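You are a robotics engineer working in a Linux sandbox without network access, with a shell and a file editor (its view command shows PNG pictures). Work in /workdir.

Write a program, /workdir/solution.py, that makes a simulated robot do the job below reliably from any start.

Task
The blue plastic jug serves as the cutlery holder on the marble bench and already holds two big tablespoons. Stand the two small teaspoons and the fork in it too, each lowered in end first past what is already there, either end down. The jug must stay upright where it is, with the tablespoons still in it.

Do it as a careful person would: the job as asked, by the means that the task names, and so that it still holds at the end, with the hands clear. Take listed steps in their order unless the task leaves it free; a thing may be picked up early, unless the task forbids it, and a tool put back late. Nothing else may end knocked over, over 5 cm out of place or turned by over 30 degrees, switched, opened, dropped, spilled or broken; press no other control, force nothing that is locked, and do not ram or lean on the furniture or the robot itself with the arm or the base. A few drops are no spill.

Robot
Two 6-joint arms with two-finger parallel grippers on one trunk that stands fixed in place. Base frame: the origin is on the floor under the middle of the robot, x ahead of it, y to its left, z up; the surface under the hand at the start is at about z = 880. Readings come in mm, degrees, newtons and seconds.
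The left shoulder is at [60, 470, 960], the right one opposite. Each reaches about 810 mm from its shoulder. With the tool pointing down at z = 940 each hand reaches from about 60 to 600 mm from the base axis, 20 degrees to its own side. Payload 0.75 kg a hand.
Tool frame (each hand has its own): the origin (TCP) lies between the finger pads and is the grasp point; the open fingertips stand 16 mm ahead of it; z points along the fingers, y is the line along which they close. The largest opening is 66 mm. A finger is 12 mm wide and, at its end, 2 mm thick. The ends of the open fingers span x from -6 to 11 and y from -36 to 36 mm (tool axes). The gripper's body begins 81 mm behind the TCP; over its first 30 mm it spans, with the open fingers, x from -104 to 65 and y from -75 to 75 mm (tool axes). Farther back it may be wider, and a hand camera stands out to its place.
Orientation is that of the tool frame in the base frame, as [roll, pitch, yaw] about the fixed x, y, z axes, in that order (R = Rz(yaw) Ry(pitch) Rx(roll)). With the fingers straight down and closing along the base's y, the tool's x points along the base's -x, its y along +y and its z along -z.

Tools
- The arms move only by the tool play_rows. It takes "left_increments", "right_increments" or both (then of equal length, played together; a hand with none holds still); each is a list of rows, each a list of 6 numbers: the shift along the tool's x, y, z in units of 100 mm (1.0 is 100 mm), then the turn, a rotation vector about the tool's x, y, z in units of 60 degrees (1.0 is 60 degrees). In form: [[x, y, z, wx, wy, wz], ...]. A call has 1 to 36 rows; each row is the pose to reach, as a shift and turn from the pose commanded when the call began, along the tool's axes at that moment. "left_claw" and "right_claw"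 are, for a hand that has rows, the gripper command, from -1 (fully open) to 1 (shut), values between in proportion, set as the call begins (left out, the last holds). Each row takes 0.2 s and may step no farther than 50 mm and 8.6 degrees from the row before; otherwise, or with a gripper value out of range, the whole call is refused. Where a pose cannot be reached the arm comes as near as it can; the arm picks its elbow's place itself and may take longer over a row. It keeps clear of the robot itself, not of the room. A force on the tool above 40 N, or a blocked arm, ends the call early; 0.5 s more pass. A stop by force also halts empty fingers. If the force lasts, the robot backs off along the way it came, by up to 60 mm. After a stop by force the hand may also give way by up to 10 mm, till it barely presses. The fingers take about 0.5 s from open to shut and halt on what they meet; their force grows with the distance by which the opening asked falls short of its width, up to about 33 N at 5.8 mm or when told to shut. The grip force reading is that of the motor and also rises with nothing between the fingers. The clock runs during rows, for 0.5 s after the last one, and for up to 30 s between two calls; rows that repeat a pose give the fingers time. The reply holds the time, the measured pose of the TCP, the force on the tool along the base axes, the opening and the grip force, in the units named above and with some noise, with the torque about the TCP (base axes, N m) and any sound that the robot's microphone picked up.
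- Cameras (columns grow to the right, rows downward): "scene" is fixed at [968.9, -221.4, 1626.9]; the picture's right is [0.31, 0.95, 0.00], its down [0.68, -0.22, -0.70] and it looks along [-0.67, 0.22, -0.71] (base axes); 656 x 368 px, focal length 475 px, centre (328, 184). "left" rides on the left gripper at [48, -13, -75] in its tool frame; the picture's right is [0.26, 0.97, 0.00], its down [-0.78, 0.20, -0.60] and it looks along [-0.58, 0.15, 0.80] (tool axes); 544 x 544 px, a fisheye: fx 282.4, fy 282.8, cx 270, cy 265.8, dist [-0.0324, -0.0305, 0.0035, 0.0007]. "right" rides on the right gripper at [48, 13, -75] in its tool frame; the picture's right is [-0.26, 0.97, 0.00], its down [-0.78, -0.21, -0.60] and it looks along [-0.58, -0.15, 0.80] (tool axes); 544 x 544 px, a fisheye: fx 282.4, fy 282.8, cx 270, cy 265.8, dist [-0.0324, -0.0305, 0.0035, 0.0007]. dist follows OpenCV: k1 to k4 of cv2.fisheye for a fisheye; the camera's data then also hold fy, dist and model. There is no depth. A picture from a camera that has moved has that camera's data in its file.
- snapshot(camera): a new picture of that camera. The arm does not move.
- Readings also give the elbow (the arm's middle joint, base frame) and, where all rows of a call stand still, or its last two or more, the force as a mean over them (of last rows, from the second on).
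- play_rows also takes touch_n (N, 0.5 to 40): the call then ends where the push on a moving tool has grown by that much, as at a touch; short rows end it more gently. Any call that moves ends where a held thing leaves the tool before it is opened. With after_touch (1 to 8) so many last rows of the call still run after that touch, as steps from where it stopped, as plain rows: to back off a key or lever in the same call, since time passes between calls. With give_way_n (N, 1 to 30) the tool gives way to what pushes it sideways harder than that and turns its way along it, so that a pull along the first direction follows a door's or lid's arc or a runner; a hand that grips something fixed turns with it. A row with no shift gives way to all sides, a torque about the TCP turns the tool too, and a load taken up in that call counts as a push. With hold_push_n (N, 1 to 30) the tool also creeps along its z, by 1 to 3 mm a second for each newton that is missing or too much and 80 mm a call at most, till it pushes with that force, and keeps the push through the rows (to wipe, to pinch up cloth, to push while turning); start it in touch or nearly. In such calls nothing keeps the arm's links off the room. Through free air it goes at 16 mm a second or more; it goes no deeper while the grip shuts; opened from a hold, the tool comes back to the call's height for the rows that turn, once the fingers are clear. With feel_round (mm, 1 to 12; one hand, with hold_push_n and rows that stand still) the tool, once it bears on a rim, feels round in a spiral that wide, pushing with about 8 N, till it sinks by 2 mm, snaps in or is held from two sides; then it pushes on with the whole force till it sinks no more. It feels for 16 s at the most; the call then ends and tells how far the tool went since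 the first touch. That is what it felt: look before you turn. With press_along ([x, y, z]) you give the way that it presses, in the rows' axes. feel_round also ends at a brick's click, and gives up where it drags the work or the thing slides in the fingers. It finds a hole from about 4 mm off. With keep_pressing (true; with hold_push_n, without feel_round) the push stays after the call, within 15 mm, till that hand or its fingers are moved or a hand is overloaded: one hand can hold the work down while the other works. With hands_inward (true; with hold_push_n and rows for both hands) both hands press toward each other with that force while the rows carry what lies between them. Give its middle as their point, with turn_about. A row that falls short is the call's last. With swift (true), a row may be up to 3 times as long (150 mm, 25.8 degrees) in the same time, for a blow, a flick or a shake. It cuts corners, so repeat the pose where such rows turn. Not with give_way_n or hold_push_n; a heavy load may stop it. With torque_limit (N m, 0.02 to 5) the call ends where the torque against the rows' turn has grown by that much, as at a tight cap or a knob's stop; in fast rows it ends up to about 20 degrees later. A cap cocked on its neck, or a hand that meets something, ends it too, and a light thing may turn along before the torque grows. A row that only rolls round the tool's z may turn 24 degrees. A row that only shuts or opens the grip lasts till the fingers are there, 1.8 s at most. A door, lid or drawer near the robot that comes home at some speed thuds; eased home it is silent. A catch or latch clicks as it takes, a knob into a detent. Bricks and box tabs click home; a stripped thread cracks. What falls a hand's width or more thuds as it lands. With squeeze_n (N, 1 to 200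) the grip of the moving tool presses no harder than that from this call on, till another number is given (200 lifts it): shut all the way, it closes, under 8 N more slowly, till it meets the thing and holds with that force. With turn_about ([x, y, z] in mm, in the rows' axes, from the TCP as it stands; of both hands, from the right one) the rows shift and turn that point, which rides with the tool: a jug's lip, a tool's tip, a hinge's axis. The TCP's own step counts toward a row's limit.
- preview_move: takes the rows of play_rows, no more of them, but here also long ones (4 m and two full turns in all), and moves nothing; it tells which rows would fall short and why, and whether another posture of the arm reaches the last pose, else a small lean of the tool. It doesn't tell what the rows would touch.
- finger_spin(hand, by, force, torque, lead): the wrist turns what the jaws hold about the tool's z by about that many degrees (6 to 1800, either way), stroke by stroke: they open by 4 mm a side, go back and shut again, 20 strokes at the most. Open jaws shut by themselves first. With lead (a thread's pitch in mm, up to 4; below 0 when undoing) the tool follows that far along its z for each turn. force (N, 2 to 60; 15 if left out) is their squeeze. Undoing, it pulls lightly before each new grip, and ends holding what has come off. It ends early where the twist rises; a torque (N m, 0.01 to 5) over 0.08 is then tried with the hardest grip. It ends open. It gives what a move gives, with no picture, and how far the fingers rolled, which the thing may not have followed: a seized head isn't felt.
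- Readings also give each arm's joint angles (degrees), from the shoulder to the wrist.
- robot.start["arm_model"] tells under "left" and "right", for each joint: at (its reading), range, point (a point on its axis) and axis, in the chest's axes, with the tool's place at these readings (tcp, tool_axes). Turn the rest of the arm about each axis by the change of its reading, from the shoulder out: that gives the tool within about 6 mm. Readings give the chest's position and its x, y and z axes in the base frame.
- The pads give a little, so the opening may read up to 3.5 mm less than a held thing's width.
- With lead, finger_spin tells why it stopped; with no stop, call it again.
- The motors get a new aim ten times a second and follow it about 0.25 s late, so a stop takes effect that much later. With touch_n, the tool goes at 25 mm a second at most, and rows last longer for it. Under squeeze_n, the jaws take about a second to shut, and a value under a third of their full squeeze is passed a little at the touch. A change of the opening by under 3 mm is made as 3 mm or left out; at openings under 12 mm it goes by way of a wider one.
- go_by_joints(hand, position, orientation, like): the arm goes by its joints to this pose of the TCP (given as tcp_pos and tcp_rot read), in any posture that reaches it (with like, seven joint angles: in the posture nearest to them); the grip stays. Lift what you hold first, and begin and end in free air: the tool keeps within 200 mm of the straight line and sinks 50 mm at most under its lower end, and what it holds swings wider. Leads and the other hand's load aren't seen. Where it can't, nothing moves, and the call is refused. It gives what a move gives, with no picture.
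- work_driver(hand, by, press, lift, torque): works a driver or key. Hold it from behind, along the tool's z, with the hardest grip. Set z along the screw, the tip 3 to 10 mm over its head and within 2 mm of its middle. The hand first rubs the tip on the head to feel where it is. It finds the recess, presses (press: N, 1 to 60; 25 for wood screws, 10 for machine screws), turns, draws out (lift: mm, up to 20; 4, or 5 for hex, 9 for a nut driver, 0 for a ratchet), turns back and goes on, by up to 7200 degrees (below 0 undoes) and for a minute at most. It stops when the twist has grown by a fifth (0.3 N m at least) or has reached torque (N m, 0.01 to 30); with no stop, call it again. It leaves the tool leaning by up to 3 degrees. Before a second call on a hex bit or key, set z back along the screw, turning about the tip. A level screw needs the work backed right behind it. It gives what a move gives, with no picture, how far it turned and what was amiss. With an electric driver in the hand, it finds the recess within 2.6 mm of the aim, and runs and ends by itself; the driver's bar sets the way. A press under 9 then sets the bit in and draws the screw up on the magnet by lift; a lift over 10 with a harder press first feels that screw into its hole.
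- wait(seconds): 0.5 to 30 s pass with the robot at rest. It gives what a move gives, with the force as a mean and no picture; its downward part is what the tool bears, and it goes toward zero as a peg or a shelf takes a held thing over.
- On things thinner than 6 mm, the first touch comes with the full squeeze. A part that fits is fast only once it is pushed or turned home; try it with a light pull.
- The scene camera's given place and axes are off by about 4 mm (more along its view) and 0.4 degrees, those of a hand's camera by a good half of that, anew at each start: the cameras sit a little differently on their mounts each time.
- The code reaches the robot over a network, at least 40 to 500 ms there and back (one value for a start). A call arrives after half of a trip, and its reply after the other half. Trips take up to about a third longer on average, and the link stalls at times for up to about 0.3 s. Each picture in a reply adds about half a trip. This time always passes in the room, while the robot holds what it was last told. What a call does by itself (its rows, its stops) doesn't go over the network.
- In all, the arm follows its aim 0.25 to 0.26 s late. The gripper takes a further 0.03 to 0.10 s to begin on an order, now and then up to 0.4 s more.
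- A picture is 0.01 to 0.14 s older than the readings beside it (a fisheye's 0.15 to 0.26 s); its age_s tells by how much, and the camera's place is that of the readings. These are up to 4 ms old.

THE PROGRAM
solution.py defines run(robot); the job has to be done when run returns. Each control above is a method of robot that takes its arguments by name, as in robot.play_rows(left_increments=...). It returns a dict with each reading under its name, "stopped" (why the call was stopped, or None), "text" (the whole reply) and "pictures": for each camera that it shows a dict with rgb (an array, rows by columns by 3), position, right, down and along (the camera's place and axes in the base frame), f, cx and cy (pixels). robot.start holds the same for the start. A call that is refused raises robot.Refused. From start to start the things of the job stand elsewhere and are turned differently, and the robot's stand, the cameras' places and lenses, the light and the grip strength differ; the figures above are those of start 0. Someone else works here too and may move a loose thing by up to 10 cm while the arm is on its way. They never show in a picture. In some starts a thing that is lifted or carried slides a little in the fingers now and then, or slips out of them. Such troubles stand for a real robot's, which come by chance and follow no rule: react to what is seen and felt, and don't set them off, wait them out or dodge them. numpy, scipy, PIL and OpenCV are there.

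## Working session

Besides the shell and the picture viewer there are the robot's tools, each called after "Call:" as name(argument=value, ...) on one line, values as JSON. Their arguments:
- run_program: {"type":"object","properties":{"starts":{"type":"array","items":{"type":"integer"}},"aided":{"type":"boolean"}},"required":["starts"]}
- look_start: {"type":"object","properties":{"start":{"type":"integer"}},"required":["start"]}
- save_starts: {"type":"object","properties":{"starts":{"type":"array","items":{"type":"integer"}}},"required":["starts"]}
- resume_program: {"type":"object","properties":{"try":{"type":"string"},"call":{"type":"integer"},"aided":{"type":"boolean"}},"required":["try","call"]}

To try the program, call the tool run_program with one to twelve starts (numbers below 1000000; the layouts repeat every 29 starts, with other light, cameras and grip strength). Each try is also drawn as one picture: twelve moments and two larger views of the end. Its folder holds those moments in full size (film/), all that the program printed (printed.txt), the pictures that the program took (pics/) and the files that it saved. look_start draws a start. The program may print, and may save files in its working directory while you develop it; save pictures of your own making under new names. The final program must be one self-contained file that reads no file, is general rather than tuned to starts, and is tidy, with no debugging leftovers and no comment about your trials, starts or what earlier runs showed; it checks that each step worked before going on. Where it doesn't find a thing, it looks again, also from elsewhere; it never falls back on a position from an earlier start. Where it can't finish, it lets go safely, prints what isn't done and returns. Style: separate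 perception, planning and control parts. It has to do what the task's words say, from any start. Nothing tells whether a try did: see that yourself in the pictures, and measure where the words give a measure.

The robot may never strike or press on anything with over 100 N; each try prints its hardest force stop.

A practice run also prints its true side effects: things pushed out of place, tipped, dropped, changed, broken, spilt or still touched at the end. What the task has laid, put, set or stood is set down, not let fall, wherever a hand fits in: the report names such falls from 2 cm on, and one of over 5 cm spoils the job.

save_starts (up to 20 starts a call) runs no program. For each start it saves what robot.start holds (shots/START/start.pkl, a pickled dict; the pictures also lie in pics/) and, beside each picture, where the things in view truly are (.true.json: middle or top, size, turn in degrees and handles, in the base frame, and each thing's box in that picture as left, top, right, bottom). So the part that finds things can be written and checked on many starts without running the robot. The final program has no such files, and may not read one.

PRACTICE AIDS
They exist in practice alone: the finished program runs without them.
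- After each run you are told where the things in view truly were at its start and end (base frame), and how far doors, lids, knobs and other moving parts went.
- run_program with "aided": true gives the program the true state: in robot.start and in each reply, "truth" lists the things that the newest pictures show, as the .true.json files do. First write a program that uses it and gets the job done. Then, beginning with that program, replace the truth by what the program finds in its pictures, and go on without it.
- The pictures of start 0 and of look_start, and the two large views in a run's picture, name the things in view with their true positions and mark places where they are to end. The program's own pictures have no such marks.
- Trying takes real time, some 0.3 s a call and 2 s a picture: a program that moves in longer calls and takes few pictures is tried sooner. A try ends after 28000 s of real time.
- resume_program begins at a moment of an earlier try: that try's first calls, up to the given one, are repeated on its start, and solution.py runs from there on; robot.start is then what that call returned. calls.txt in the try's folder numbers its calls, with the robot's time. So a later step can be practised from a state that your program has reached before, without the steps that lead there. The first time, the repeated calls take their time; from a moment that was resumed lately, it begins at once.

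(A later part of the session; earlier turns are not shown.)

```bash
cd /workdir; cat src/m_control.py src/p_job.py
```

```text
# ----------------------------------------------------------------------------------------------
# Control
# ----------------------------------------------------------------------------------------------

JOINT_GRAIN = 0.12
NARROWEST_HANDLE = 2.5
WIDEST_HANDLE = 13.0
MAX_RESUMES = 5


class Setback(Exception):
    """A step did not work; the job can go on from a fresh look."""


class ForceStop(Setback):
    """The arm was stopped because it read too great a force."""


class Arm:
    """Moves one arm along joint paths, aiming ahead of each joint by the lag that its friction causes."""

    def __init__(self, robot, hand):
        self.robot, self.hand, self.reading = robot, hand, robot.start
        self.kinematics = Kinematics(robot.start, hand)
        camera = (robot.start["pictures"][hand]["position"] - self.pose.position) @ self.pose.axes
        self.body = Body(self.kinematics, camera)
        self.rest_joints = self.kinematics.solve(Pose(self.kinematics.shoulder + [230, 0, 200], leaning_tool(0, 0)))
        self.aim = self.joints
        self.lag = np.outer([-1, 1], [0.3, 0.95, 0.6, 0.3, 0.35, 0.3])

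    @property
    def pose(self):
        axes = Rotation.from_euler("xyz", self.reading[self.hand + "_tcp_rot"], degrees=True).as_matrix()
        return Pose(np.array(self.reading[self.hand + "_tcp_pos"], float), axes)

    @property
    def joints(self):
        return np.delete(np.array(self.reading[self.hand + "_joint angles"], float), 2)

    @property
    def width(self):
        return self.reading[self.hand + "_gripper_width"]

    def look(self):
        return View(self.robot.snapshot(camera=self.hand)["pictures"][self.hand], self.pose, self.width)

    def reset_aim(self):
        """Make the commanded pose known again by commanding the one that the arm has."""
        self.aim = self.joints
        pose = self.kinematics.pose(self.aim)
        try:
            self.reading = self.robot.go_by_joints(
                hand=self.hand, position=pose.position.tolist(),
                orientation=Rotation.from_matrix(pose.axes).as_euler("xyz", degrees=True).tolist(),
                like=list(self.reading[self.hand + "_joint angles"]))
        except self.robot.Refused:
            self.aim = self.joints

    def rear_up(self):
        """Lift the hand from wherever it starts by leaning the whole arm back."""
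        self.follow(joint_path(self.kinematics, [self.joints, self.joints - [0, 12, 0, 0, 0, 0]], 30.0), free=False)
        self.reset_aim()

    def follow(self, path, free=True):
        """Play a joint path; in free air, what is left of the error corrects the lag."""
        start, stretch, aims = self.joints, np.zeros(6), []
        ahead = self.aim - start
        for joints, step in zip(path, np.diff(np.vstack([start, path]), axis=0)):
            stretch = np.where(step * stretch < 0, step, stretch + step)
            ahead = np.where(np.abs(stretch) > JOINT_GRAIN, np.where(stretch > 0, self.lag[1], self.lag[0]), ahead)
            aims.append(joints + ahead)
        self._play(np.array(aims + aims[-1:]))
        fell_short = (path[-1] - self.joints) * stretch > 0
        went_one_way = np.isclose(stretch, path[-1] - start) & (np.abs(self.joints - start) > JOINT_GRAIN)
        telling = (np.abs(stretch) > 1.5) | (np.abs(stretch) > JOINT_GRAIN) & (fell_short | went_one_way)
        for joint in np.flatnonzero(telling & free):
            self.lag[int(stretch[joint] > 0), joint] = np.clip((self.aim - self.joints)[joint], -2.5, 2.5)

    def _play(self, aims):
        """Command these postures in turn.  A stretched arm that its own friction has stopped carries on."""
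        if not (self.kinematics.slack(aims) > -MIN_WRIST_BEND + 1).all():
            raise Setback(f"the {self.hand} arm cannot reach that far")
        for _ in range(MAX_RESUMES):
            try:
                return self._play_as_rows(aims)
            except ForceStop:
                if self.joints[2] > STRETCHED_ELBOW:
                    raise
                aims = aims[np.abs(aims - self.joints).max(axis=1).argmin():]
        return self._play_as_rows(aims)

    def _play_as_rows(self, aims):
        aims = within_row_limits(self.kinematics, np.vstack([self.aim, aims]))
        while len(aims):
            start, poses = self.kinematics.pose(self.aim), self.kinematics.pose(aims[:36])
            swings = turn_vector(start.axes.T @ poses.axes)
            count = np.argmax(np.r_[np.linalg.norm(swings, axis=1), 180] > 120)
            rows = np.c_[(poses.position - start.position) @ start.axes / 100, swings / 60][:count]
            self.aim, aims = aims[count - 1], aims[count:]
            self._send(rows.tolist())

    def _send(self, rows, **more):
        try:
            self.reading = self.robot.play_rows(**{self.hand + "_increments": rows}, **more)
            trouble = self.reading["stopped"] or next((key for key in self.reading if "out of reach" in key), None)
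        except self.robot.Refused as refusal:
            trouble = str(refusal)
        if trouble:
            self.reset_aim()
            if "left the tool" in trouble:
                self.body.hold = None
            raise (ForceStop if "force" in trouble else Setback)(f"the {self.hand} arm stopped: {trouble}")

    def go(self, goal, room):
        corners = plan_route(self.body, room, self.joints, goal)
        if corners is None:
            raise Setback(f"there is no clear way for the {self.hand} arm")
        self.follow(joint_path(self.kinematics, corners, 32.0 if self.body.hold is None else 24.0))

    def slide(self, pose, step=12.0, free=True):
        """Move the tool straight to a pose."""
        self.follow(self.kinematics.line(self.kinematics.pose(self.joints), pose, step), free)

    def come_down(self, pose):
        """Bring the tool to just above a pose, with every joint already sliding the way that leads down."""
        self.slide(pose.shifted(32 * UP), 8.0)
        for height in (22.0, 14.0):
            if self.pose.position[2] > pose.position[2] + height + 2.0:
                self.slide(pose.shifted(height * UP), 8.0)

    def touch_down(self, pose, give=14.0, push=7.0, up=UP):
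        """Lower the tool step by step until something holds it back, then take most of the push off.

        The joints stick and slip, so only a lag beyond those that the tool has lately made up counts,
        and only once the upward force reads as much as `push`.
        """
        def height():
            return self.pose.position[2] - pose.position[2]

        def aim_at(goal):
            self._play(np.array([self.kinematics.solve(pose.shifted(goal * up)) + lead] * 2))

        lead = self.aim - self.kinematics.solve(pose.shifted(height() * up))
        lag, free_lag = 0.0, 4.5
        for goal in np.arange(height() - 2.0, -give, -2.0):
            try:
                aim_at(goal)
            except ForceStop:
                return
            earlier, lag = lag, height() - goal
            if lag < earlier + 0.8:
                free_lag = max(free_lag - 1.2, earlier, lag)
            elif lag > free_lag + 3.3 and self.reading[self.hand + "_ft_force"][2] > push:
                aim_at(goal + lag - free_lag - 1.0)
                return

    def follow_within_reach(self, path):
        if count := np.argmin(np.r_[self.kinematics.slack(path) > -2, False]):
            self.follow(path[:count], free=False)

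    def lean_over(self, heading):
        """Lean a held piece that stands on its foot a little farther along a heading."""
        pose, foot = self.kinematics.pose(self.joints), self.body.hold.foot
        leaning = Pose.putting(foot, pose.place(foot[None])[0], turn(LAST_LEAN * toward(heading + 90)) @ pose.axes)
        self.follow_within_reach(self.kinematics.line(pose, leaning, 2.0))

    def withdraw(self):
        self.follow_within_reach(self.kinematics.line(self.pose, way_out(self.pose), 7.0))

    def grip(self, opening, rows=4):
        self._send([[0.0] * 6] * rows, **{self.hand + "_claw": 1 - 2 * opening / FULL_OPENING})
        self.body.opening = opening or self.width

    def pinch(self, hold):
        self.grip(0.0, rows=6)
        self.body.hold = hold

    def let_go(self, opening=RELEASE_OPENING):
        self.grip(opening, rows=5)
        self.body.hold = None

    def holds(self):
        """Whether the fingers are shut on something as wide as a handle."""
        return self.body.hold is not None and NARROWEST_HANDLE < self.width < WIDEST_HANDLE

    def check_hold(self):
        if not self.holds():
            raise Setback(f"the {self.hand} hand holds no handle")


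# ----------------------------------------------------------------------------------------------
# The job
# ----------------------------------------------------------------------------------------------

class Job:
    MAX_MOVES = 24

    def __init__(self, robot):
        self.robot = robot
        self.arms = {hand: Arm(robot, hand) for hand in ("left", "right")}
        self.room = Room()
        self.missing = Counter({TEASPOON: 2, FORK: 1})
        self.searched_out = set()
        self.hints, self.glimpses, self.misses = [], [], []
        self.parked = set()
        self.taken_from = None
        self.spent_spots = []
        self.failures = Counter()

    # Looking

    def park(self, *hands):
        for hand in set(hands or self.arms) - self.parked:
            arm = self.arms[hand]
            arm.go(arm.rest_joints, self.room)
            self.parked.add(hand)

    def use(self, hand):
        """The arm to work with, once the other one is out of its way."""
        self.park(*(set(self.arms) - {hand}))
        self.parked.discard(hand)
        return self.arms[hand]

    def look(self, plan):
        """A view from whichever arm has the better plan for it, or None if neither has one."""
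        plans = [(found[0] + 0.5 * (hand in self.parked), hand, found[1]) for hand, arm in self.arms.items()
                 if (found := plan(replace(arm.body, opening=FULL_OPENING), self.room, arm.joints))]
        if not plans:
            return None
        _, hand, joints = min(plans, key=lambda found: found[0])
        arm = self.use(hand)
        arm.go(joints, self.room)
        if arm.body.opening < FULL_OPENING:
            arm.grip(FULL_OPENING)
        view = arm.look()
        self.room.take_in(view)
        return view

    def look_at_scene(self):
        """Find the jug, the bare bench and likely pieces with the fixed camera."""
        self.park()
        view = View(self.robot.snapshot(camera="scene")["pictures"]["scene"])
        self.room.note_jug(find_jug(view))
        self.room.take_in(view)
        self.hints = find_pieces(view, *REACHED_AREA, self.room.may_hold)

    def look_into_jug(self):
        """Find the rim, and the sectors that the handle and the cutlery take up."""
        for sideways_cost in (1.0, 0.1):
            jug = self.room.jug
            view = jug and self.look(partial(plan_jug_look, sideways_cost=sideways_cost))
            rim = view and fit_rim(view, jug.rim, 120)
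            if rim:
                self.room.note_jug(np.r_[rim.centre[:2], BENCH_Z])
                jug.note_sectors(stem_sectors(view, rim), handle_sectors(view, rim))
                jug.occupied = occupied_sectors(view, rim)
                if not jug.stems.all():
                    return
            self.look_at_scene()
            for target in self.room.sweep():
                if self.room.jug is None and (view := self.look(partial(plan_bench_look, target=target))):
                    self.room.note_jug(find_jug(view))
        raise Setback("the jug's rim and the tablespoons in it were not found")

    def trust(self, piece):
        """A sighting's score, less something for each time that nothing could be taken there."""
        return piece.score - 0.05 * sum(level_distance(piece.centre, missed) < 30 for missed in self.misses)

    def best(self, shape, sightings, least):
        """The three most trusted sightings of a shape, if they are above some level."""
        fitting = [piece for piece in sightings if piece.shape is shape and self.trust(piece) > least]
        return sorted(fitting, key=self.trust, reverse=True)[:3]

    def look_for(self, shape, target, slants=LOOK_SLANTS):
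        """Look for a shape round a place, from above and then from the side, where the glare falls elsewhere."""
        for slant in slants:
            view = self.look(partial(plan_bench_look, target=target, slant=slant))
            seen = [] if view is None else find_pieces(view, target - 210, target + 210, self.room.may_hold)
            self.glimpses += seen
            sure = [piece for piece in seen if self.trust(piece) > SURE_SCORE]
            self.room.note_pieces(sure, target)
            if sure := [piece for piece in sure if piece.shape is shape]:
                return min(sure, key=lambda piece: level_distance(piece.centre, target))
        return None

    def look_round(self, shape, places, slants=LOOK_SLANTS):
        """The first piece of this shape that shows round these places, seen from close by; else None."""
        for index, target in enumerate(places):
            if any(level_distance(target, earlier) < 40 for earlier in places[:index]):
                continue
            piece = self.look_for(shape, target, slants)
            if piece and level_distance(piece.centre, target) > 110:
                piece = self.look_for(shape, piece.centre)
            if piece:
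                return piece
        return None

    def follow_hints(self, shape, least):
        """Look for a shape where it was last seen from close by, and where the fixed camera suggests."""
        known = [piece for piece in self.room.pieces if piece.shape is shape]
        return self.look_round(shape, [piece.centre for piece in known + self.best(shape, self.hints, least)])

    def search(self, shape):
        """Look for a shape all over the bench, from above and from the side; at last, make do with a glimpse."""
        self.look_at_scene()
        self.glimpses = []
        piece = self.follow_hints(shape, 0.35)
        for slant in LOOK_SLANTS:
            piece = piece or self.look_round(shape, self.room.sweep(), [slant])
            piece = piece or self.look_round(shape, [it.centre for it in self.best(shape, self.glimpses, LIKELY_SCORE)])
        return piece or next(iter(self.best(shape, self.glimpses, LIKELY_SCORE)), None)

    def next_piece(self):
        """The piece to work on, teaspoons first; None once a last look finds the bench clear of them."""
        for shape in self.missing:
            if self.missing[shape] > 0 and shape not in self.searched_out:
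                if piece := self.follow_hints(shape, 0.35) or self.search(shape):
                    return piece
                self.searched_out.add(shape)
        self.look_at_scene()
        return next(filter(None, (self.follow_hints(shape, 0.4) for shape in self.missing)), None)

    # Handling

    def take(self, arm, piece, grasp):
        """Come down on the piece, correcting by the hand's camera, pinch it and lift it."""
        arm.grip(GRASP_OPENING, rows=1)
        above = grasp.look_pose(piece.centre, piece.heading, LOOK_HEIGHTS[0])
        arm.go(arm.kinematics.solve(above), self.room)
        score, fit = track_piece(arm.look(), piece, above.axes[:, 1])
        if score < 0.4 or level_distance(fit.centre, piece.centre) > 45:
            raise Setback(f"the {piece.shape.name} is not where it was")
        arm.slide(grasp.look_pose(fit.centre, fit.heading, LOOK_HEIGHTS[1]).untwisted(fit.twist), 16.0)
        score, fit = track_piece(arm.look(), fit.piece, above.axes[:, 1], fit)
        if score < 0.3 or np.abs(fit.twist).max() > 11:
            raise Setback(f"the {piece.shape.name} was lost from view")
        pose = grasp.pose(fit.centre, fit.heading).untwisted(fit.twist)
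        arm.come_down(pose)
        arm.touch_down(pose)
        if grasp.roll:
            arm.grip(ROLLED_OPENING)
            arm.touch_down(pose)
        self.room.note_pieces([], piece.centre, within=1.0)
        self.taken_from = fit.piece
        arm.pinch(grasp.hold())
        if not arm.holds():
            arm.let_go(GRASP_OPENING)
        arm.slide(pose.shifted(45 * UP), 8.0, free=False)
        arm.check_hold()

    def lay_down(self, arm, spot):
        """Set what the arm holds down on the bench and leave it."""
        pose = arm.body.hold.grasp.pose(spot.centre, spot.heading)
        arm.go(arm.kinematics.solve(pose.shifted(45 * UP)), self.room)
        arm.come_down(pose)
        arm.touch_down(pose)
        arm.let_go()
        self.room.note_pieces([spot], spot.centre, within=1.0)
        arm.slide(pose.shifted(60 * UP), free=False)

    def choose_placing(self, arm):
        placing = plan_placing(arm.body, self.room, arm.body.hold)
        if placing is None:
            raise Setback(f"there is no way into the jug for the {arm.body.hold.shape.name}")
        return placing

    def sight_rim(self, arm, entry):
        """The rim as the carrying hand sees it on its way to an entry posture."""
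        for sideways_cost, travel_cost in ((0.1, 1 / 15), (1.0, 1 / 100)):
            if look := plan_jug_look(arm.body, self.room, entry, sideways_cost, travel_cost):
                arm.go(look[1], self.room)
                view, expected = arm.look(), self.room.jug.rim
                if rim := fit_rim(view, expected, 30) or fit_rim(view, expected, 130):
                    if level_distance(rim.centre, expected) < 30:
                        return rim
                    self.room.note_jug(np.r_[rim.centre[:2], BENCH_Z])
                    break
        raise Setback("the jug is not where it was")

    def carry_to_jug(self, arm):
        """Hang what the arm holds over the jug; returns its way in and the rim as this hand sees it."""
        body, placing = arm.body, self.choose_placing(arm)
        rim = self.sight_rim(arm, placing.joints(body, self.room.jug.rim, ENTRY_HEIGHT))
        arm.go(placing.joints(body, rim.centre, ENTRY_HEIGHT), self.room)
        arm.check_hold()
        if pivot := find_pivot(arm.look(), arm.pose, body.hold):
            body.hold = body.hold.pivoted(pivot)
            placing = self.choose_placing(arm)
            arm.go(placing.joints(body, rim.centre, ENTRY_HEIGHT), self.room)
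        return placing, rim.piece

    def lower_into_jug(self, arm, placing, rim):
        """Lower what the arm holds to the jug's floor, steering by the rim."""
        fit = OutlineFit(rim, DESCENT_SPREAD)
        for start, stop in zip(DESCENT_STOPS, DESCENT_STOPS[1:]):
            view = arm.look()
            fit.add(view, blue_excess(view), (24.0, 12.0, 6.0, 3.0, 2.0))
            heights = np.r_[np.linspace(start, stop, int((start - stop) / 8) + 2)[1:], 0.0]
            way = placing.joints(arm.body, fit.centre, heights, fit.twist)
            arm.follow(way[:-1])
            arm.check_hold()
        give = 10.0 - (placing.foot[2] - JUG_FLOOR)
        arm.touch_down(arm.kinematics.pose(way[-1]), give, push=2.0, up=UP + placing.slope)
        arm.lean_over(placing.heading)
        arm.check_hold()

    def stand_in_jug(self, arm):
        """Stand what the arm holds in the jug, and see that it leans on the wall there."""
        jug, shape = self.room.jug, arm.body.hold.shape
        placing, rim = self.carry_to_jug(arm)
        self.lower_into_jug(arm, placing, rim)
        arm.let_go()
        self.missing[shape] -= 1
        before = jug.occupied
        jug.add(placing.resting(shape, placing.side))
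        arm.withdraw()
        self.look_into_jug()
        side = new_side(before, jug.occupied, placing.side)
        if side is None:
            print(f"A {shape.name} was let go in the jug but does not show; looking for it round the jug.")
            self.look_for(shape, jug.foot)
            return
        if abs(wrap(side - placing.side)) > 15:
            jug.replace_last(placing.resting(shape, side))
        print(f"A {shape.name} stands in the jug.")

    def empty_hands(self):
        """Lay what may still be held on a free spot near where it was taken from."""
        for hand, arm in self.arms.items():
            if arm.body.hold is not None:
                holder = arm.body, arm.body.hold.grasp
                spot = plan_spot(self.room, self.taken_from, holder, holder, [])
                self.lay_down(self.use(hand), spot[1] if spot else self.taken_from)

    def work_on(self, piece):
        """Make the next move with a piece; its place and the approach count as failed until they have worked."""
        self.misses.append(piece.centre)
        bodies = {hand: arm.body for hand, arm in self.arms.items()}
        move = plan_move(bodies, self.room, piece, self.spent_spots, self.failures)
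        if move is None:
            raise Setback(f"the {piece.shape.name} cannot be taken where it lies")
        arm = self.use(move.hand)
        self.failures[approach(move.hand, move.grasp)] += 1
        self.take(arm, piece, move.grasp)
        self.misses = [missed for missed in self.misses if level_distance(missed, piece.centre) > 30]
        self.hints = [hint for hint in self.hints if level_distance(hint.centre, piece.centre) > 40]
        if move.spot is None:
            self.stand_in_jug(arm)
            self.spent_spots, self.failures = [], Counter()
        else:
            self.lay_down(arm, move.spot)
            self.spent_spots.append(move.spot)
            self.failures[approach(move.hand, move.grasp)] -= 1

    def work(self):
        self.room.note_jug(find_jug(View(self.robot.start["pictures"]["scene"])))
        for arm in self.arms.values():
            arm.rear_up()
        troubled = True
        for _ in range(self.MAX_MOVES):
            try:
                if troubled:
                    self.empty_hands()
                    self.look_at_scene()
                    self.look_into_jug()
                    troubled = False
                piece = self.next_piece()
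                if piece is None:
                    break
                self.work_on(piece)
            except Setback as setback:
                print(f"Setback: {setback}.")
                troubled = True

    def finish(self):
        """Leave the hands empty and clear, and say what is not done."""
        for step in (self.empty_hands, self.park):
            try:
                step()
            except Setback as setback:
                print(f"Setback: {setback}.")
        undone = [f"{count} {shape.name}" for shape, count in self.missing.items() if count > 0]
        print("Not seen to stand in the jug: " + " and ".join(undone) + "." if undone else "All three are in the jug.")


def run(robot):
    job = Job(robot)
    try:
        job.work()
    finally:
        job.finish()
```

```bash
cd /workdir; cat src/a_head.py src/c_see2.py; cat dev/t_plan.py dev/t_lean.py
```

```text
"""Stand two teaspoons and a fork in the blue jug that holds the tablespoons.

A piece is pinched by the edges of its handle with the tool leaning along it, so that it sticks out
ahead of the fingers.  It can then be hung end first and lowered to the jug's floor on the side
that is free.  A piece that cannot be taken that way where it lies is first laid down afresh.

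Units are mm and degrees, in the base frame unless said otherwise.
"""
from collections import Counter
from dataclasses import dataclass, replace
from functools import lru_cache, partial
from itertools import product

import cv2
import numpy as np
from scipy.ndimage import distance_transform_edt, map_coordinates, maximum_filter1d, white_tophat
from scipy.optimize import least_squares
from scipy.spatial.transform import Rotation

UP = np.array([0.0, 0.0, 1.0])
BENCH_Z = 880.0
WORK_AREA = ((170.0, -620.0), (760.0, 640.0))
REACHED_AREA = ((190.0, -520.0), (700.0, 600.0))

JUG_HEIGHT = 130.0
JUG_RIM_RADIUS = 58.0
JUG_BASE_RADIUS = 47.0
JUG_WALL = 3.0
JUG_FLOOR = 4.0
JUG_HANDLE_REACH = 107.0
JUG_HANDLE = np.array([(64, 116), (73, 116), (82, 115), (91, 113), (99, 108), (100, 95), (100, 82), (100, 69),
                       (100, 56), (98, 43), (88, 38), (77, 36), (66, 34)], float)
TABLESPOON_LENGTH = 178.0
CLUTTER_HEIGHT = 90.0

# A finger's cross sections: z, its two ends along x, and its two faces, counted outward from the pad.
FINGER = np.array([(16, -3, 11, 0, 2.5), (-38, -24, 22, 7, 24), (-45, -27, 28, 9, 30), (-55, -31, 30, 9, 33),
                   (-81, -24, 24, 9, 33)], float)


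# ----------------------------------------------------------------------------------------------
# Geometry
# ----------------------------------------------------------------------------------------------

def rotation(axis, angle):
    """Rotation matrices about one coordinate axis, for an angle or an array of them."""
    angle = np.radians(angle)
    a, b = (axis + 1) % 3, (axis + 2) % 3
    matrix = np.zeros(np.shape(angle) + (3, 3))
    matrix[..., axis, axis] = 1.0
    matrix[..., a, a] = matrix[..., b, b] = np.cos(angle)
    matrix[..., b, a], matrix[..., a, b] = np.sin(angle), -np.sin(angle)
    return matrix


rot_x, rot_y, rot_z = (partial(rotation, axis) for axis in range(3))


def transposed(matrix):
    return np.swapaxes(matrix, -1, -2)


def combinations(*values):
    """Every combination of the given values, as one flat array for each."""
    return [part.ravel().astype(float) for part in np.meshgrid(*values, indexing="ij")]


def turn(vector):
    """Rotation matrix of a rotation vector."""
    return Rotation.from_rotvec(vector, degrees=True).as_matrix()


def turn_vector(matrix):
    return Rotation.from_matrix(matrix).as_rotvec(degrees=True)


def toward(heading):
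    """Level unit vectors along the given headings."""
    angle = np.radians(heading)
    return np.stack([np.cos(angle), np.sin(angle), np.zeros_like(angle)], -1)


def heading_of(vector):
    return np.degrees(np.arctan2(vector[..., 1], vector[..., 0]))


def wrap(angle):
    return (angle + 180.0) % 360.0 - 180.0


def level_distance(a, b):
    return np.linalg.norm(np.asarray(a)[..., :2] - np.asarray(b)[..., :2], axis=-1)


@dataclass(frozen=True)
class Pose:
    """Position and axes of the tool; both may be stacks of many."""
    position: np.ndarray
    axes: np.ndarray

    def __getitem__(self, index):
        return Pose(self.position[index], self.axes[index])

    @staticmethod
    def putting(tool_point, at, axes):
        """The pose with these axes that has a point of the tool at a given place."""
        return Pose(at - axes @ np.asarray(tool_point, float), axes)

    def place(self, tool_points):
        return self.position[..., None, :] + tool_points @ transposed(self.axes)

    def shifted(self, by):
        return Pose(self.position + by, self.axes)

    def untwisted(self, twist):
        """The pose to command so that a tool with this twist truly has this one."""
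        return Pose(self.position, turn(twist).T @ self.axes)


def leaning_tool(heading, lean):
    """Tool axes with the fingers leaning from straight down toward a heading, camera behind them."""
    return rot_z(heading) @ rot_y(180.0 - np.asarray(lean))


def finger_corners(z, opening, side, pad=0.0):
    """The four corners of one finger's cross section, grown by pad, at places along the tool's z."""
    low, high, inner, outer = (np.interp(-z, -FINGER[:, 0], bound) for bound in FINGER[:, 1:].T)
    return np.stack([np.c_[x, side * (opening / 2 + out), z]
                     for x in (low - pad, high + pad) for out in (inner - pad, outer + pad)], 1)


@dataclass(frozen=True, eq=False)
class Shape:
    """Outline of a thing: points, their outward normals and the part that each belongs to."""
    name: str
    length: float
    solid_length: float
    points: np.ndarray
    normals: np.ndarray
    parts: np.ndarray


def cutlery_shape(name, solid_length, handle, head, notches=()):
    """Outline of a flat piece from its half width along its length, handle end first.

    Its parts are the two sides of the handle, those of the head, and the handle's end.  That end and
    the notches between tines get more points than their share: they tell how far along a place is.
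    """
    x, half = np.array(handle + head, float).T
    arc = np.r_[0, np.cumsum(np.hypot(np.diff(x), np.diff(half)))]
    at = np.r_[np.arange(0.25, arc[1] - 1.0, 0.5), np.arange(arc[1] + 1.5, arc[-1], 2.5)]
    side, ahead = (np.c_[np.interp(s, arc, x), np.interp(s, arc, half)] for s in (at, at + 0.1))
    normal = np.r_[(ahead - side)[:, ::-1] * [-1, 1], np.tile([1.0, 0.0], (len(notches), 1))]
    normal /= np.linalg.norm(normal, axis=1, keepdims=True)
    part = np.r_[np.select([at < arc[1], side[:, 0] > handle[-1][0]], [4, 2], 0), np.full(len(notches), 2)]
    points, normals = (np.c_[np.r_[values, values * [1, -1]], np.zeros(2 * len(values))]
                       for values in (np.vstack([side, *notches]), normal))
    return Shape(name, x[-1] - x[0], solid_length, points, normals, np.r_[part, np.minimum(part + 1, 4)])


TEASPOON = cutlery_shape("teaspoon", 124.0, [(-65, 0), (-65, 5.5), (26, 2.7)],
                         [(45.2 - 19.8 * np.cos(a), 14 * np.sin(a)) for a in np.linspace(0.4, np.pi, 14)])
FORK = cutlery_shape("fork", 192.0, [(-96, 0), (-96, 5.7), (30, 3)], [(45, 11), (75, 11), (96, 9.3)],
                     [(58.3, y) for y in (0.1, 0.4, 0.7, 5.6, 5.9, 6.2, 6.4, 6.7, 7.0)])
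TEASPOON_BOWL = np.concatenate([toward(np.arange(0, 360, 18)) * [19.5 * size, 14 * size, 0]
                                + [105, 0, 6 * size ** 2 - 3.5] for size in (1.0, 0.75, 0.4)])
PIECE_Z = 4.0
RIM_NORMALS = toward(np.arange(0.0, 360.0, 3.0))
JUG_RIM = Shape("rim", 2 * JUG_RIM_RADIUS, 0.0, JUG_RIM_RADIUS * RIM_NORMALS, RIM_NORMALS, np.zeros(120, int))


def disc(radius):
    return cv2.getStructuringElement(cv2.MORPH_ELLIPSE, (2 * int(round(radius)) + 1,) * 2)


def blueness(view):
    """0 on grey things, about 1 on the jug, whether lit or shaded."""
    red, green, blue = cv2.GaussianBlur(view.rgb, (0, 0), 0.6).transpose(2, 0, 1)
    return np.clip(2.0 * (blue - np.maximum(red, 0.9 * green)) / (blue + 12.0), 0.0, 1.0)


def find_jug(view):
    """Foot of the jug's axis, where both its base and its mouth would lie on blue; None if unseen."""
    blue = cv2.morphologyEx(((blueness(view) > 0.6) * view.usable).astype(np.float32), cv2.MORPH_CLOSE, disc(3))
    cover = 0.0
    for height, radius in ((0.0, JUG_BASE_RADIUS), (JUG_HEIGHT, JUG_RIM_RADIUS)):
        grid = Grid(*WORK_AREA, 2.0, BENCH_Z + height)
        kernel = disc(radius / grid.cell).astype(np.float32)
        cover = cover + cv2.filter2D(view.sample(blue, view.project(grid.points)), -1, kernel / kernel.sum()) / 2
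    if cover.max() < 0.6:
        return None
    return np.r_[grid.points[cover > cover.max() - 0.01][:, :2].mean(axis=0), BENCH_Z]


def blue_excess(view):
    return 0.3 * (view.rgb[..., 2] - view.rgb[..., 0])


def fit_rim(view, near, reach):
    """Fit of the jug's rim within reach of a place, or None if it does not show there."""
    blue = blue_excess(view)
    span = reach + JUG_RIM_RADIUS + 10
    grid = Grid(near - span, near + span, 3.0, near[2])
    fits = []
    for guess in outline_guesses(edge_field(view, blue, grid), grid, JUG_RIM, [0.0], 3):
        fit = OutlineFit(guess, RIM_SPREAD)
        support = fit.add(view, blue, (10.0, 6.0, 3.0, 2.0))
        borne_out = np.nansum(support) > max(10, 0.4 * np.isfinite(support).sum())
        if borne_out and np.linalg.norm(fit.centre - near) < reach:
            fits.append((np.nansum(support), fit))
    return max(fits, key=lambda scored: scored[0])[1] if fits else None


def sector_points(radii, heights):
    """Points at the given radii and heights over the jug's foot, in a row for each sector."""
    return toward(SECTORS)[:, None] * np.reshape(radii, (-1, 1)) + np.multiply.outer(heights, UP)


def sample_sectors(view, rim, image, radii, heights):
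    pixels = view.project(rim.centre - JUG_HEIGHT * UP + sector_points(radii, heights), rim.twist)
    return np.where(view.shows(pixels), view.sample(image, pixels), np.nan)


def paleness(view):
    red, _, blue = cv2.GaussianBlur(view.rgb, (0, 0), 0.6).transpose(2, 0, 1)
    return red / (blue + 30)


def stem_sectors(view, rim):
    """Sectors where something pale, and narrower than a sheen, runs from inside the jug up to its rim."""
    pale = sample_sectors(view, rim, paleness(view), np.arange(44.0, 55.0, 2.0), JUG_HEIGHT)
    pale = white_tophat(np.nan_to_num(pale), (15, 1), mode="wrap")
    strength = maximum_filter1d(pale, 3, axis=0, mode="wrap").min(axis=1)
    return strength > max(0.1, 0.25 * strength.max())


def occupied_sectors(view, rim):
    """Sectors where a pale handle leans toward the jug's wall, whether or not it reaches the rim."""
    pale = np.nan_to_num(sample_sectors(view, rim, paleness(view), np.linspace(38, 49, 7), np.linspace(88, 118, 7)))
    ridge = pale - (np.roll(pale, 5, axis=0) + np.roll(pale, -5, axis=0)) / 2
    return np.median(maximum_filter1d(ridge, 3, axis=0, mode="wrap"), axis=1) > 0.13


def new_side(before, after, expected):
    """The side nearest to the expected one that has become occupied, or None."""
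    fresh = SECTORS[after & ~maximum_filter1d(before, 7, mode="wrap")]
    if len(fresh) < 2:
        return None
    nearest = fresh[np.abs(wrap(fresh - expected)).argmin()]
    offsets = wrap(fresh - nearest)
    return nearest + offsets[np.abs(offsets) < 25].mean()


def handle_sectors(view, rim):
    """Sectors where the blue of a handle shows beside the jug."""
    blue = (blueness(view) > 0.7).astype(np.float32)
    body = sector_points([JUG_RIM_RADIUS + 5, JUG_BASE_RADIUS + 10], [0.0, -JUG_HEIGHT]).reshape(-1, 3)
    cv2.fillConvexPoly(blue, cv2.convexHull(view.project(rim.centre + body, rim.twist).astype(np.int32)), 0.0)
    shown = np.nansum(sample_sectors(view, rim, blue, *JUG_HANDLE.T), axis=1)
    return shown > max(3.0, 0.8 * shown.max())


def pale_contrast(view, points):
    """How much paler the outline round some points is than the blue about it."""
    outline = cv2.convexHull(np.round(8 * view.project(points)).astype(np.int32))
    zones = np.zeros_like(view.usable)
    cv2.polylines(zones, [outline], True, 1, 6, shift=3)
    cv2.fillConvexPoly(zones, outline, 2, shift=3)
    around, inside = (view.rgb[..., 0][zones * view.usable == zone] for zone in (1, 2))
    if min(len(around), len(inside)) < 25:
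        return 0.0
    return (inside.mean() - around.mean()) * min(1.0, np.sqrt(len(inside) / 90))


def pivot_by_bowl(view, pose, hold):
    contrast, pitch = max((pale_contrast(view, hold.pivoted(pitch, yaw).place(pose, TEASPOON_BOWL)), pitch)
                          for pitch, yaw in product(range(-10, 21), range(-5, 6)))
    return pitch if contrast > 15 and abs(pitch) > 1 else 0


def pivot_by_handle(view, pose, hold):
    """Edges of either sign count, so their directions are doubled, as the squares of complex numbers."""
    down, right = np.gradient(cv2.GaussianBlur(view.grey, (0, 0), 1.2))
    edges = (right + 1j * down) ** 2 / (right ** 2 + down ** 2 + 4.0) * view.usable
    edges = cv2.GaussianBlur(np.dstack([edges.real, edges.imag]).astype(np.float32), (0, 0), 2.5)
    points = hold.shape.points + [hold.shape.length / 2, 0.0, -1.5]
    near_end = points[:, 0] < hold.grasp.from_end - 18
    points = points[near_end] - np.outer(np.arange(-12, 29, 1.5), [1, 0, 0])[:, None]
    outlines = points, points + 0.1 * np.cross(UP, hold.shape.normals[near_end])

    def support(turned):
        at, ahead = (view.project(turned.place(pose, outline)) for outline in outlines)
        along = np.angle((ahead - at) @ [1, 1j])
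        return np.max(-(view.sample(edges, at) @ [1, 1j] * np.exp(-2j * along)).real.mean(axis=1))

    score, pitch = max((support(hold.pivoted(pitch, yaw)), pitch)
                       for pitch, yaw in product(range(-8, 27), range(-7, 8)))
    return pitch if score > 0.4 and pitch > 4 else 0


def find_pivot(view, pose, hold):
    """By how much a piece held over the jug has turned about the pinch; 0 if that does not show.

    A teaspoon's bowl shows against the jug's blue; of the fork, the handle's end is near the camera.
    """
    return (pivot_by_bowl if hold.shape is TEASPOON else pivot_by_handle)(view, pose, hold)


def bare_bench(view, grid):
    """Cells where the view shows plain marble; veins and cutlery, thin and bright, count as such."""
    pixels = view.project(grid.points)
    seen = view.shows(pixels)
    rgb = view.sample(cv2.GaussianBlur(view.rgb, (0, 0), 1.0), pixels) + 8.0
    light = rgb.mean(axis=2)
    tint = cv2.GaussianBlur(np.dstack([rgb[..., 0] - rgb[..., 2], 2 * rgb[..., 1] - rgb[..., 0] - rgb[..., 2]])
                            / light[..., None], (0, 0), 1.0)
    likely = seen & (light > 0.75 * np.percentile(light[seen], 75)) & (np.abs(tint).max(axis=2) < 0.3)
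    if likely.sum() < 500:
        return np.zeros_like(seen)
    off_tint = np.abs(tint - np.median(tint[likely], axis=0)) / [0.13, 0.055]
    level = np.log(cv2.morphologyEx(light, cv2.MORPH_OPEN, disc(16 / grid.cell)))
    step = np.hypot(*np.gradient(cv2.GaussianBlur(level, (0, 0), 0.8))) / grid.cell
    bare = seen & (off_tint.max(axis=2) < 1) & (light > 0.5 * np.median(light[likely])) & (step < 0.022)
    bare = cv2.morphologyEx(bare.astype(np.uint8), cv2.MORPH_OPEN, disc(14 / grid.cell))
    count, label, stats, _ = cv2.connectedComponentsWithStats(bare)
    return (bare > 0) & (stats[:, cv2.CC_STAT_AREA] * grid.cell ** 2 > 9000)[label]
from lib import *
def setup(s):
    st,T=start(s); v=start_view(st,'scene'); room=Room(); foot=find_jug(v); room.jug=Jug(foot)
    J=[x for x in T if x['name']=='measuring jug']
    if not J: return None
    y=J[0]['yaw']; d=wrap(SECTORS-y); room.jug.set_sectors((d>-4)&(d<30),abs(d)<4)
    room.pieces=[Piece(TEASPOON if t['name']=='teaspoon' else FORK,np.r_[t['centre'][:2],884],t['yaw']+90) for t in T if t['name'] in('teaspoon','fork')]
    room.pieces.sort(key=lambda p:p.shape.length)
    room.take_in(v)
    # stand-in for hand views
    X=room.grid.points; cl=[t for t in T if t['name'] in('tea glass','arak glass','coffee cup')]
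    if cl: room.votes[(X[...,0]<cl[0]['centre'][0]-65)&(X[...,0]>room.front_edge)]=1
    room.update_clutter()
    B={h:Body(Kinematics(st,h),np.array([48,13*(1 if h=='right' else -1),-75.])) for h in('left','right')}
    return room,B,y
if os.environ.get("G"): S.END_GRIPS.update(eval(os.environ["G"]))
if __name__=='__main__':
  for s in range(int(sys.argv[1]),int(sys.argv[2])):
    r=setup(s)
    if not r: continue
    room,B,y=r; out=f'{s:2d} e{room.front_edge:.0f}'; t0=time.time()
    for p in list(room.pieces):
        m=plan_move(B,room,p,[],Counter()); out+=' | '+p.shape.name[0]
        if m and m.spot:
            out+=f' R({m.hand[0]}{m.cost:.1f})'; room.pieces[[q is p for q in room.pieces].index(True)]=p=m.spot; m=plan_move(B,room,p,[p],Counter())
        if not m or m.spot: out+=' NONE'; continue
        h=m.grasp.hold(); pl=plan_placing(B[m.hand],room,h); b=replace(B[m.hand],opening=19)
        q=b.kinematics.solve(pl.pose(h,room.jug.foot,0))
        out+=f' {m.hand[0]}{m.grasp.lean:.0f} c{m.cost:.1f}/{pl.cost:.1f} s{wrap(pl.side-y):4.0f} r{np.hypot(*pl.foot[:2]):.0f}+{45*np.linalg.norm(pl.slope):.0f}{"D" if pl.foot[2]>5 else ""} w{np.linalg.norm(pl.swing):.0f} f{wrap(heading_of(pl.foot)-y):.0f}{"B" if pl.axes[:,2]@toward(pl.heading)<0 else ""} g{b.clearance(q,room.things_distance):.0f} E{b.kinematics.solve(pl.pose(h,room.jug.foot,CHECKED_HEIGHTS))[:,2].min():.0f}'
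        room.jug.add(pl.resting(p.shape,pl.side)); room.pieces=[q for q in room.pieces if q is not p]
    print(out,f'{time.time()-t0:.0f}s',flush=True)
import sys,re,glob,math
for a in sys.argv[1:]:
  for d in sorted(glob.glob(f'/workdir/runs/{a}_*'),key=lambda d:int(d.split('start')[1])):
    try: L=open(d+'/trace.txt').read().replace('[ ','[').split('\n')
    except: continue
    held=None; out=[]; pend=None; seen=[]
    for i,l in enumerate(L):
        if 'held #' in l: held=l
        if 'plan_move' in l: mv=l
        if 'find_pivot' in l: piv=l.split('#')[1].split()[1]
        if 'placed' in l and held:
            m=re.search(r'dyaw(\S+) dtilt(\S+) \[(\d+)',held); f=[float(x) for x in re.search(r'placed \[([^\]]*)\]',l)[1].split()]
            side=float(re.search(r'side (\S+)',l)[1]); dr=re.search(r'drift(\d+D?B?)',l)
            v=lambda k:[float(x) for x in re.search(k+r' \[([^\]]*)\]',held)[1].replace(',',' ').split()]
            try:
                c=[a+b-j for a,b,j in zip(v(' model'),v('true-model'),v('jug'))]; cs=f"c(r{math.hypot(*c):.0f} s{math.degrees(math.atan2(c[1],c[0]))%360:.0f})"
            except Exception: cs=''
            held=None; B=[]
            for k in L[i+1:i+14]:
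                if 'in jug teaspoon' in k or 'in jug fork' in k: B.append((k.split('in jug ')[1][0],*map(int,re.search(r'r(\d+) side(\d+) z(\d+).*tilt(\d+)',k).groups())))
                if 'plan_move' in k: break
            out.append(f"{'t' if 'from19' in mv else 'f'} r{math.hypot(*f[:2]):.0f}+{dr[1] if dr else ''} s{math.degrees(math.atan2(f[1],f[0]))%360:.0f}>{side%360:.0f} p{piv} "+(f"dt{m[2]} z{int(m[3])-884}" if m else '?')+f' {cs} -> '+' '.join(f'{b[0]}(r{b[1]} s{b[2]} z{b[3]})' for b in B))
    print(d[14:],'\n     '.join(out))
```

```bash
cd /workdir; cp -r src /tmp/src_045; grep -n "END_GRIPS =" /tmp/src_035/f_arm.py /tmp/src_042/f_arm.py; grep -n "def shortfall" -A8 src/*.py; grep -n "^SECTORS" src/*.py; cat dev/dbg.py | head -150; python3 dev/t_lean.py 045
```

```text
/tmp/src_035/f_arm.py:11:END_GRIPS = {"teaspoon": 19.0, "fork": 68.0}
/tmp/src_042/f_arm.py:11:END_GRIPS = {"teaspoon": 19.0, "fork": 68.0}
src/g_route.py:89:def shortfall(value, wanted, needed):
src/g_route.py-90-    """Cost that is 0 from the wanted value on, grows to 1 at the needed one and is endless below."""
src/g_route.py-91-    return (np.maximum(wanted - value, 0) / (wanted - needed)) ** 2 + forbid(~(value >= needed))
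src/g_route.py-92-
src/g_route.py-93-
src/g_route.py-94-def stretch_cost(joints):
src/g_route.py-95-    """What it costs to straighten the elbow; there the joints' friction reads as a large force."""
src/g_route.py-96-    return np.maximum((STRETCHED_ELBOW - np.nan_to_num(joints[..., 2])) / 14, 0) ** 3
src/g_route.py-97-
src/b_see.py:14:SECTORS = np.arange(0.0, 360.0, 3.0)


# ---- development wrappers (never part of the final file) ----
import pickle, time, traceback
np.set_printoptions(suppress=True, precision=1, linewidth=220)
_L=[]; _F=open('trace.txt','w'); _T={'truth':None,'t':0}
def _p(*a):
    print(f"[{_T['t']:5.0f}]",*a,file=_F,flush=True)
class _Robot:
    def __init__(s,r): s.r=r; s.start=r.start; s.Refused=r.Refused; s.n=0
    def __getattr__(s,k):
        def f(**kw):
            o=getattr(s.r,k)(**kw); s.n+=1; _T['t']=o.get('time_s',_T['t'])
            if o.get('truth') is not None: _T['truth']=o['truth']
            x=[(a,o[a]) for a in o if 'sound' in a or 'heard' in a or 'micro' in a]
            if x or o.get('stopped'): _p('  call',s.n,k,'STOP',str(o.get('stopped'))[:90],x)
            if k=='snapshot':
                c=kw['camera']; a=_J.arms.get(c)
                _L.append(dict(n=s.n,cam=c,pic=o['pictures'][c],pose=(a.pose.position,a.pose.axes) if a else None,width=a.width if a else None,q=a.joints if a else None,truth=o.get('truth'),tag=traceback.extract_stack()[-3].name))
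            return o
        return f
def _near(p):
    T=[t for t in _T['truth'] or [] if t['name'] in('teaspoon','fork')]
    return min(T,key=lambda t:np.linalg.norm(np.array(t['centre'])-p),default=None)
def _wrap(owner,name,show):
    g=globals(); f=g[name] if owner is None else getattr(owner,name)
    def w(*a,**k):
        t=time.process_time(); r=f(*a,**k); m=show(r,*a,**k)
        if m is not None: _p(name,m,f'({time.process_time()-t:.1f}s)' if time.process_time()-t>2 else '')
        return r
    if owner is None: g[name]=w
    else: setattr(owner,name,w)
_ps=lambda p:f'{p.shape.name[0]}({p.centre[0]:.0f},{p.centre[1]:.0f},{wrap(p.heading):.0f}){p.score:.2f}'
_wrap(None,'find_pieces',lambda r,*a:f'#{len(_L)-1} '+' '.join(map(_ps,r[:4])))
_wrap(None,'track_piece',lambda r,*a:('mid ' if len(a)>3 else '')+f'#{len(_L)-1} {r[0]:.2f} {r[1] and r[1].state}')
_wrap(None,'fit_rim',lambda r,v,near,reach:f'#{len(_L)-1} {r and (r.centre,r.centre-near,r.twist)}')
_wrap(None,'plan_move',lambda r,*a,**k:r and f'{r.hand} c{r.cost:.1f} from{r.grasp.from_end:.0f} lean{r.grasp.lean} spin{r.grasp.spin} roll{r.grasp.roll} '+(_ps(r.spot) if r.spot else ''))
_wrap(Jug,'set_sectors',lambda r,s,a,b:None if a.all() else f'stems {SECTORS[a].astype(int).tolist()[::2]} handle {SECTORS[b]}')
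def _held(arm,tag):
    h=arm.body.hold
    if _T['truth'] is None or h is None: return
    if traceback.extract_stack()[-3].name=='lay_down': return
    if traceback.extract_stack()[-3].name=='lower_into_jug' and arm.pose.place(h.foot[None])[0,2]-884>16: return
    _J.robot.snapshot(camera=arm.hand); _L[-1]['tag']=tag; _L[-1]['grasp']=(h.shape.name,h.grasp.from_end,h.grasp.lean,h.grasp.spin,h.grasp.roll)
    c=arm.pose.place(h.at([h.shape.solid_length/2]))[0]; d=arm.pose.axes@h.axes[:,0]; t=_near(c)
    A=arm.pose.axes@h.axes; J=[x['top'] for x in _T['truth'] if x['name']=='jug']
    _p(f'   held #{len(_L)-1} w',arm.width,'model',c,'true-model',t and np.array(t['centre'])-c,t and f"dyaw{wrap(t['yaw']-heading_of(-A[:,1])):.0f} dtilt{t['tilt']-np.degrees(np.arccos(A[2,2])):.0f} {t['foot_top_z']}",'jug',J and J[0][:2])
def _grip(r,arm,opening,rows=4):
    return f'{arm.hand} {opening} -> {arm.width} F{arm.reading[arm.hand+"_gripper_force"]} at {arm.pose.position} {arm.reading[arm.hand+"_ft_force"]} q{arm.joints.round()}' if rows>4 else None
_wrap(Arm,'grip',_grip)
_wrap(None,'new_side',lambda r,*a:f'{r}')
_td=Arm.touch_down; _pl=Arm._play; _S=[]; _R=[]
def _play(arm,aims):
    _pl(arm,aims); r=arm.reading; h=arm.hand
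    _R.append(dict(t=_T['t'],who=[f.name for f in traceback.extract_stack()[-7:-1]],aim=arm.aim.copy(),q=arm.joints,p=arm.pose.position,F=r[h+'_ft_force'],T=r[h+'_wrist_torque'],h=h,lag=arm.lag.copy(),pa=arm.kinematics.pose(arm.aim).position))
    _S.append((arm.pose.position.copy(),arm.reading[arm.hand+'_ft_force'][2]))
Arm._play=_play
def _touch(arm,pose,*a,**k):
    _S[:]=[(arm.pose.position.copy(),arm.reading[arm.hand+'_ft_force'][2])]
    try: _td(arm,pose,*a,**k)
    finally:
        z=np.array([p[2] for p,_ in _S])-pose.position[2]
        _p('touch_down err',arm.pose.position-pose.position,f'from {_S[0][0]-pose.position}')
        _p('  steps',' '.join(f'{a:.1f}' for a in -np.diff(z)),'| F',' '.join(f'{f:.0f}' for _,f in _S))
Arm.touch_down=_touch
_wrap(None,'find_pivot',lambda r,*a:f'#{len(_L)-1} {r}')
_oa=OutlineFit.add
def _add(s,view,im,*a):
    r=_oa(s,view,im,*a)
    if traceback.extract_stack()[-2].name=='lower_into_jug': _p(f'  rim #{len(_L)-1}',s.centre,s.twist,f'{np.nansum(r):.0f}/{np.isfinite(r).sum()}')
    return r
OutlineFit.add=_add
_ch=Arm.check_hold
def _check(arm): _held(arm,'check'); _ch(arm)
Arm.check_hold=_check
_rs=Placing.resting
def _rest(s,sh,side): _p('placed',s.foot,'side',side,'swing',s.swing,f'fs{heading_of(s.foot)%360:.0f} c{s.cost:.1f} drift{45*np.linalg.norm(s.slope):.0f}{"D" if s.foot[2]>5 else ""}{"B" if s.axes[:,2]@toward(s.heading)<0 else ""}'); return _rs(s,sh,side)
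Placing.resting=_rest
_print=print
def print(*a,**k):
    _print(*a,**k) if k else _print(str(a[0])[:110])
    if 'file' not in k: _p('PRINT',str(a[0])[:60])
def run(robot):
    global _J
    _J=Job(_Robot(robot))
    try: _J.work()
    finally:
        _J.finish()
        _p('calls',_J.robot.n); pickle.dump(_L,open('log.pkl','wb')); pickle.dump(_R,open('steps.pkl','wb'))

def _injug():
    T=_T['truth'] or []; J=[x['top'] for x in T if x['name']=='jug']
    if not J: return
    for t in T:
        d=np.array(t.get('centre',[0,0,0]))-J[0]
        if t['name'] in('teaspoon','fork','tablespoon') and np.hypot(*d[:2])<110:
            _p('   in jug',t['name'],f"r{np.hypot(*d[:2]):.0f} side{heading_of(d)%360:.0f} z{t['centre'][2]:.0f} {t['foot_top_z']} tilt{t['tilt']}")
_wrap(Job,'look_into_jug',lambda r,s:_injug())

_wd=Arm.withdraw
def _tabs(arm,tag):
    if _T['truth'] is None: return
    _J.robot.snapshot(camera=arm.hand); _L[-1]['tag']=tag
    _p('   tabs',tag,f'#{len(_L)-1}',[(t['name'][:3],[round(x) for x in t.get('centre') or t.get('top')]) for t in _T['truth'] if t['name'] in('tablespoon','jug')])
def _withdraw(arm): _tabs(arm,'opened'); _wd(arm); _tabs(arm,'withdrawn')
Arm.withdraw=_withdraw
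045_start100 t r21+8 s0>0 p0 dt-1 z0  -> t(r16 s79 z932)
     t r18+0D s60>60 p2 dt-2 z9 c(r33 s61) -> t(r3 s180 z927) t(r34 s63 z945)
     f r26+0B s190>201 p0 dt18 z7 c(r32 s187) -> t(r8 s247 z927) t(r25 s119 z940) f(r31 s189 z969)
045_start101 t r21+6D s0>0 p6 dt5 z137 c(r25 s256) -> t(r36 s358 z945)
     t r21+4 s70>70 p2 dt1 z0 c(r35 s75) -> t(r36 s358 z945) t(r37 s76 z945)
     f r26+0B s290>290 p0 dt0 z8 c(r43 s286) -> t(r36 s358 z945) t(r37 s76 z945) f(r46 s290 z978)
045_start107 t r18+0D s220>220 p0 dt3 z5  -> t(r35 s219 z945)
     t r21+8 s290>290 p6 dt1 z0  -> t(r37 s286 z945) t(r35 s219 z945)
     f r26+0B s150>150 p0 dt-1 z2  -> t(r27 s345 z941) t(r34 s220 z945) f(r46 s153 z979)
045_start174 t r21+8 s40>40 p5 dt-1 z5 c(r33 s38) -> t(r10 s119 z928)
     t r21+8 s350>350 p9 dt-2 z0 c(r32 s349) -> t(r36 s350 z945) t(r11 s128 z928)
     f r26+0B s110>110 p0 dt-1 z3  -> t(r36 s350 z945) t(r11 s128 z928) f(r44 s107 z978)
045_start175 t r21+8 s0>0 p0 dt3 z1 c(r35 s7) -> t(r38 s7 z946)
     t r21+8 s300>300 p2 dt3 z0 c(r36 s306) -> t(r39 s305 z946) t(r38 s7 z946)
     f r26+0B s100>100 p0 dt-1 z1 c(r41 s100) -> t(r33 s273 z942) t(r30 s66 z941) f(r46 s103 z979)
045_start185 t r21+6D s60>60 p0 dt1 z-1 c(r36 s63) -> t(r37 s66 z945)
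     t r21+8 s340>340 p2 dt0 z0 c(r33 s340) -> t(r37 s338 z945) t(r37 s66 z945)
     f r26+0B s140>129 p0 dt-0 z1  -> t(r37 s338 z945) t(r37 s66 z945) f(r47 s126 z979)
045_start197 t r21+6D s270>270 p7 dt-3 z17  -> t(r36 s265 z945)
     t r21+4 s340>340 p5 dt-4 z0 c(r35 s338) -> t(r36 s265 z945) t(r35 s338 z945)
     f r26+0 s40>40 p0 dt-1 z141 c(r17 s3) -> t(r36 s265 z945) t(r35 s338 z945) f(r44 s39 z979)
```

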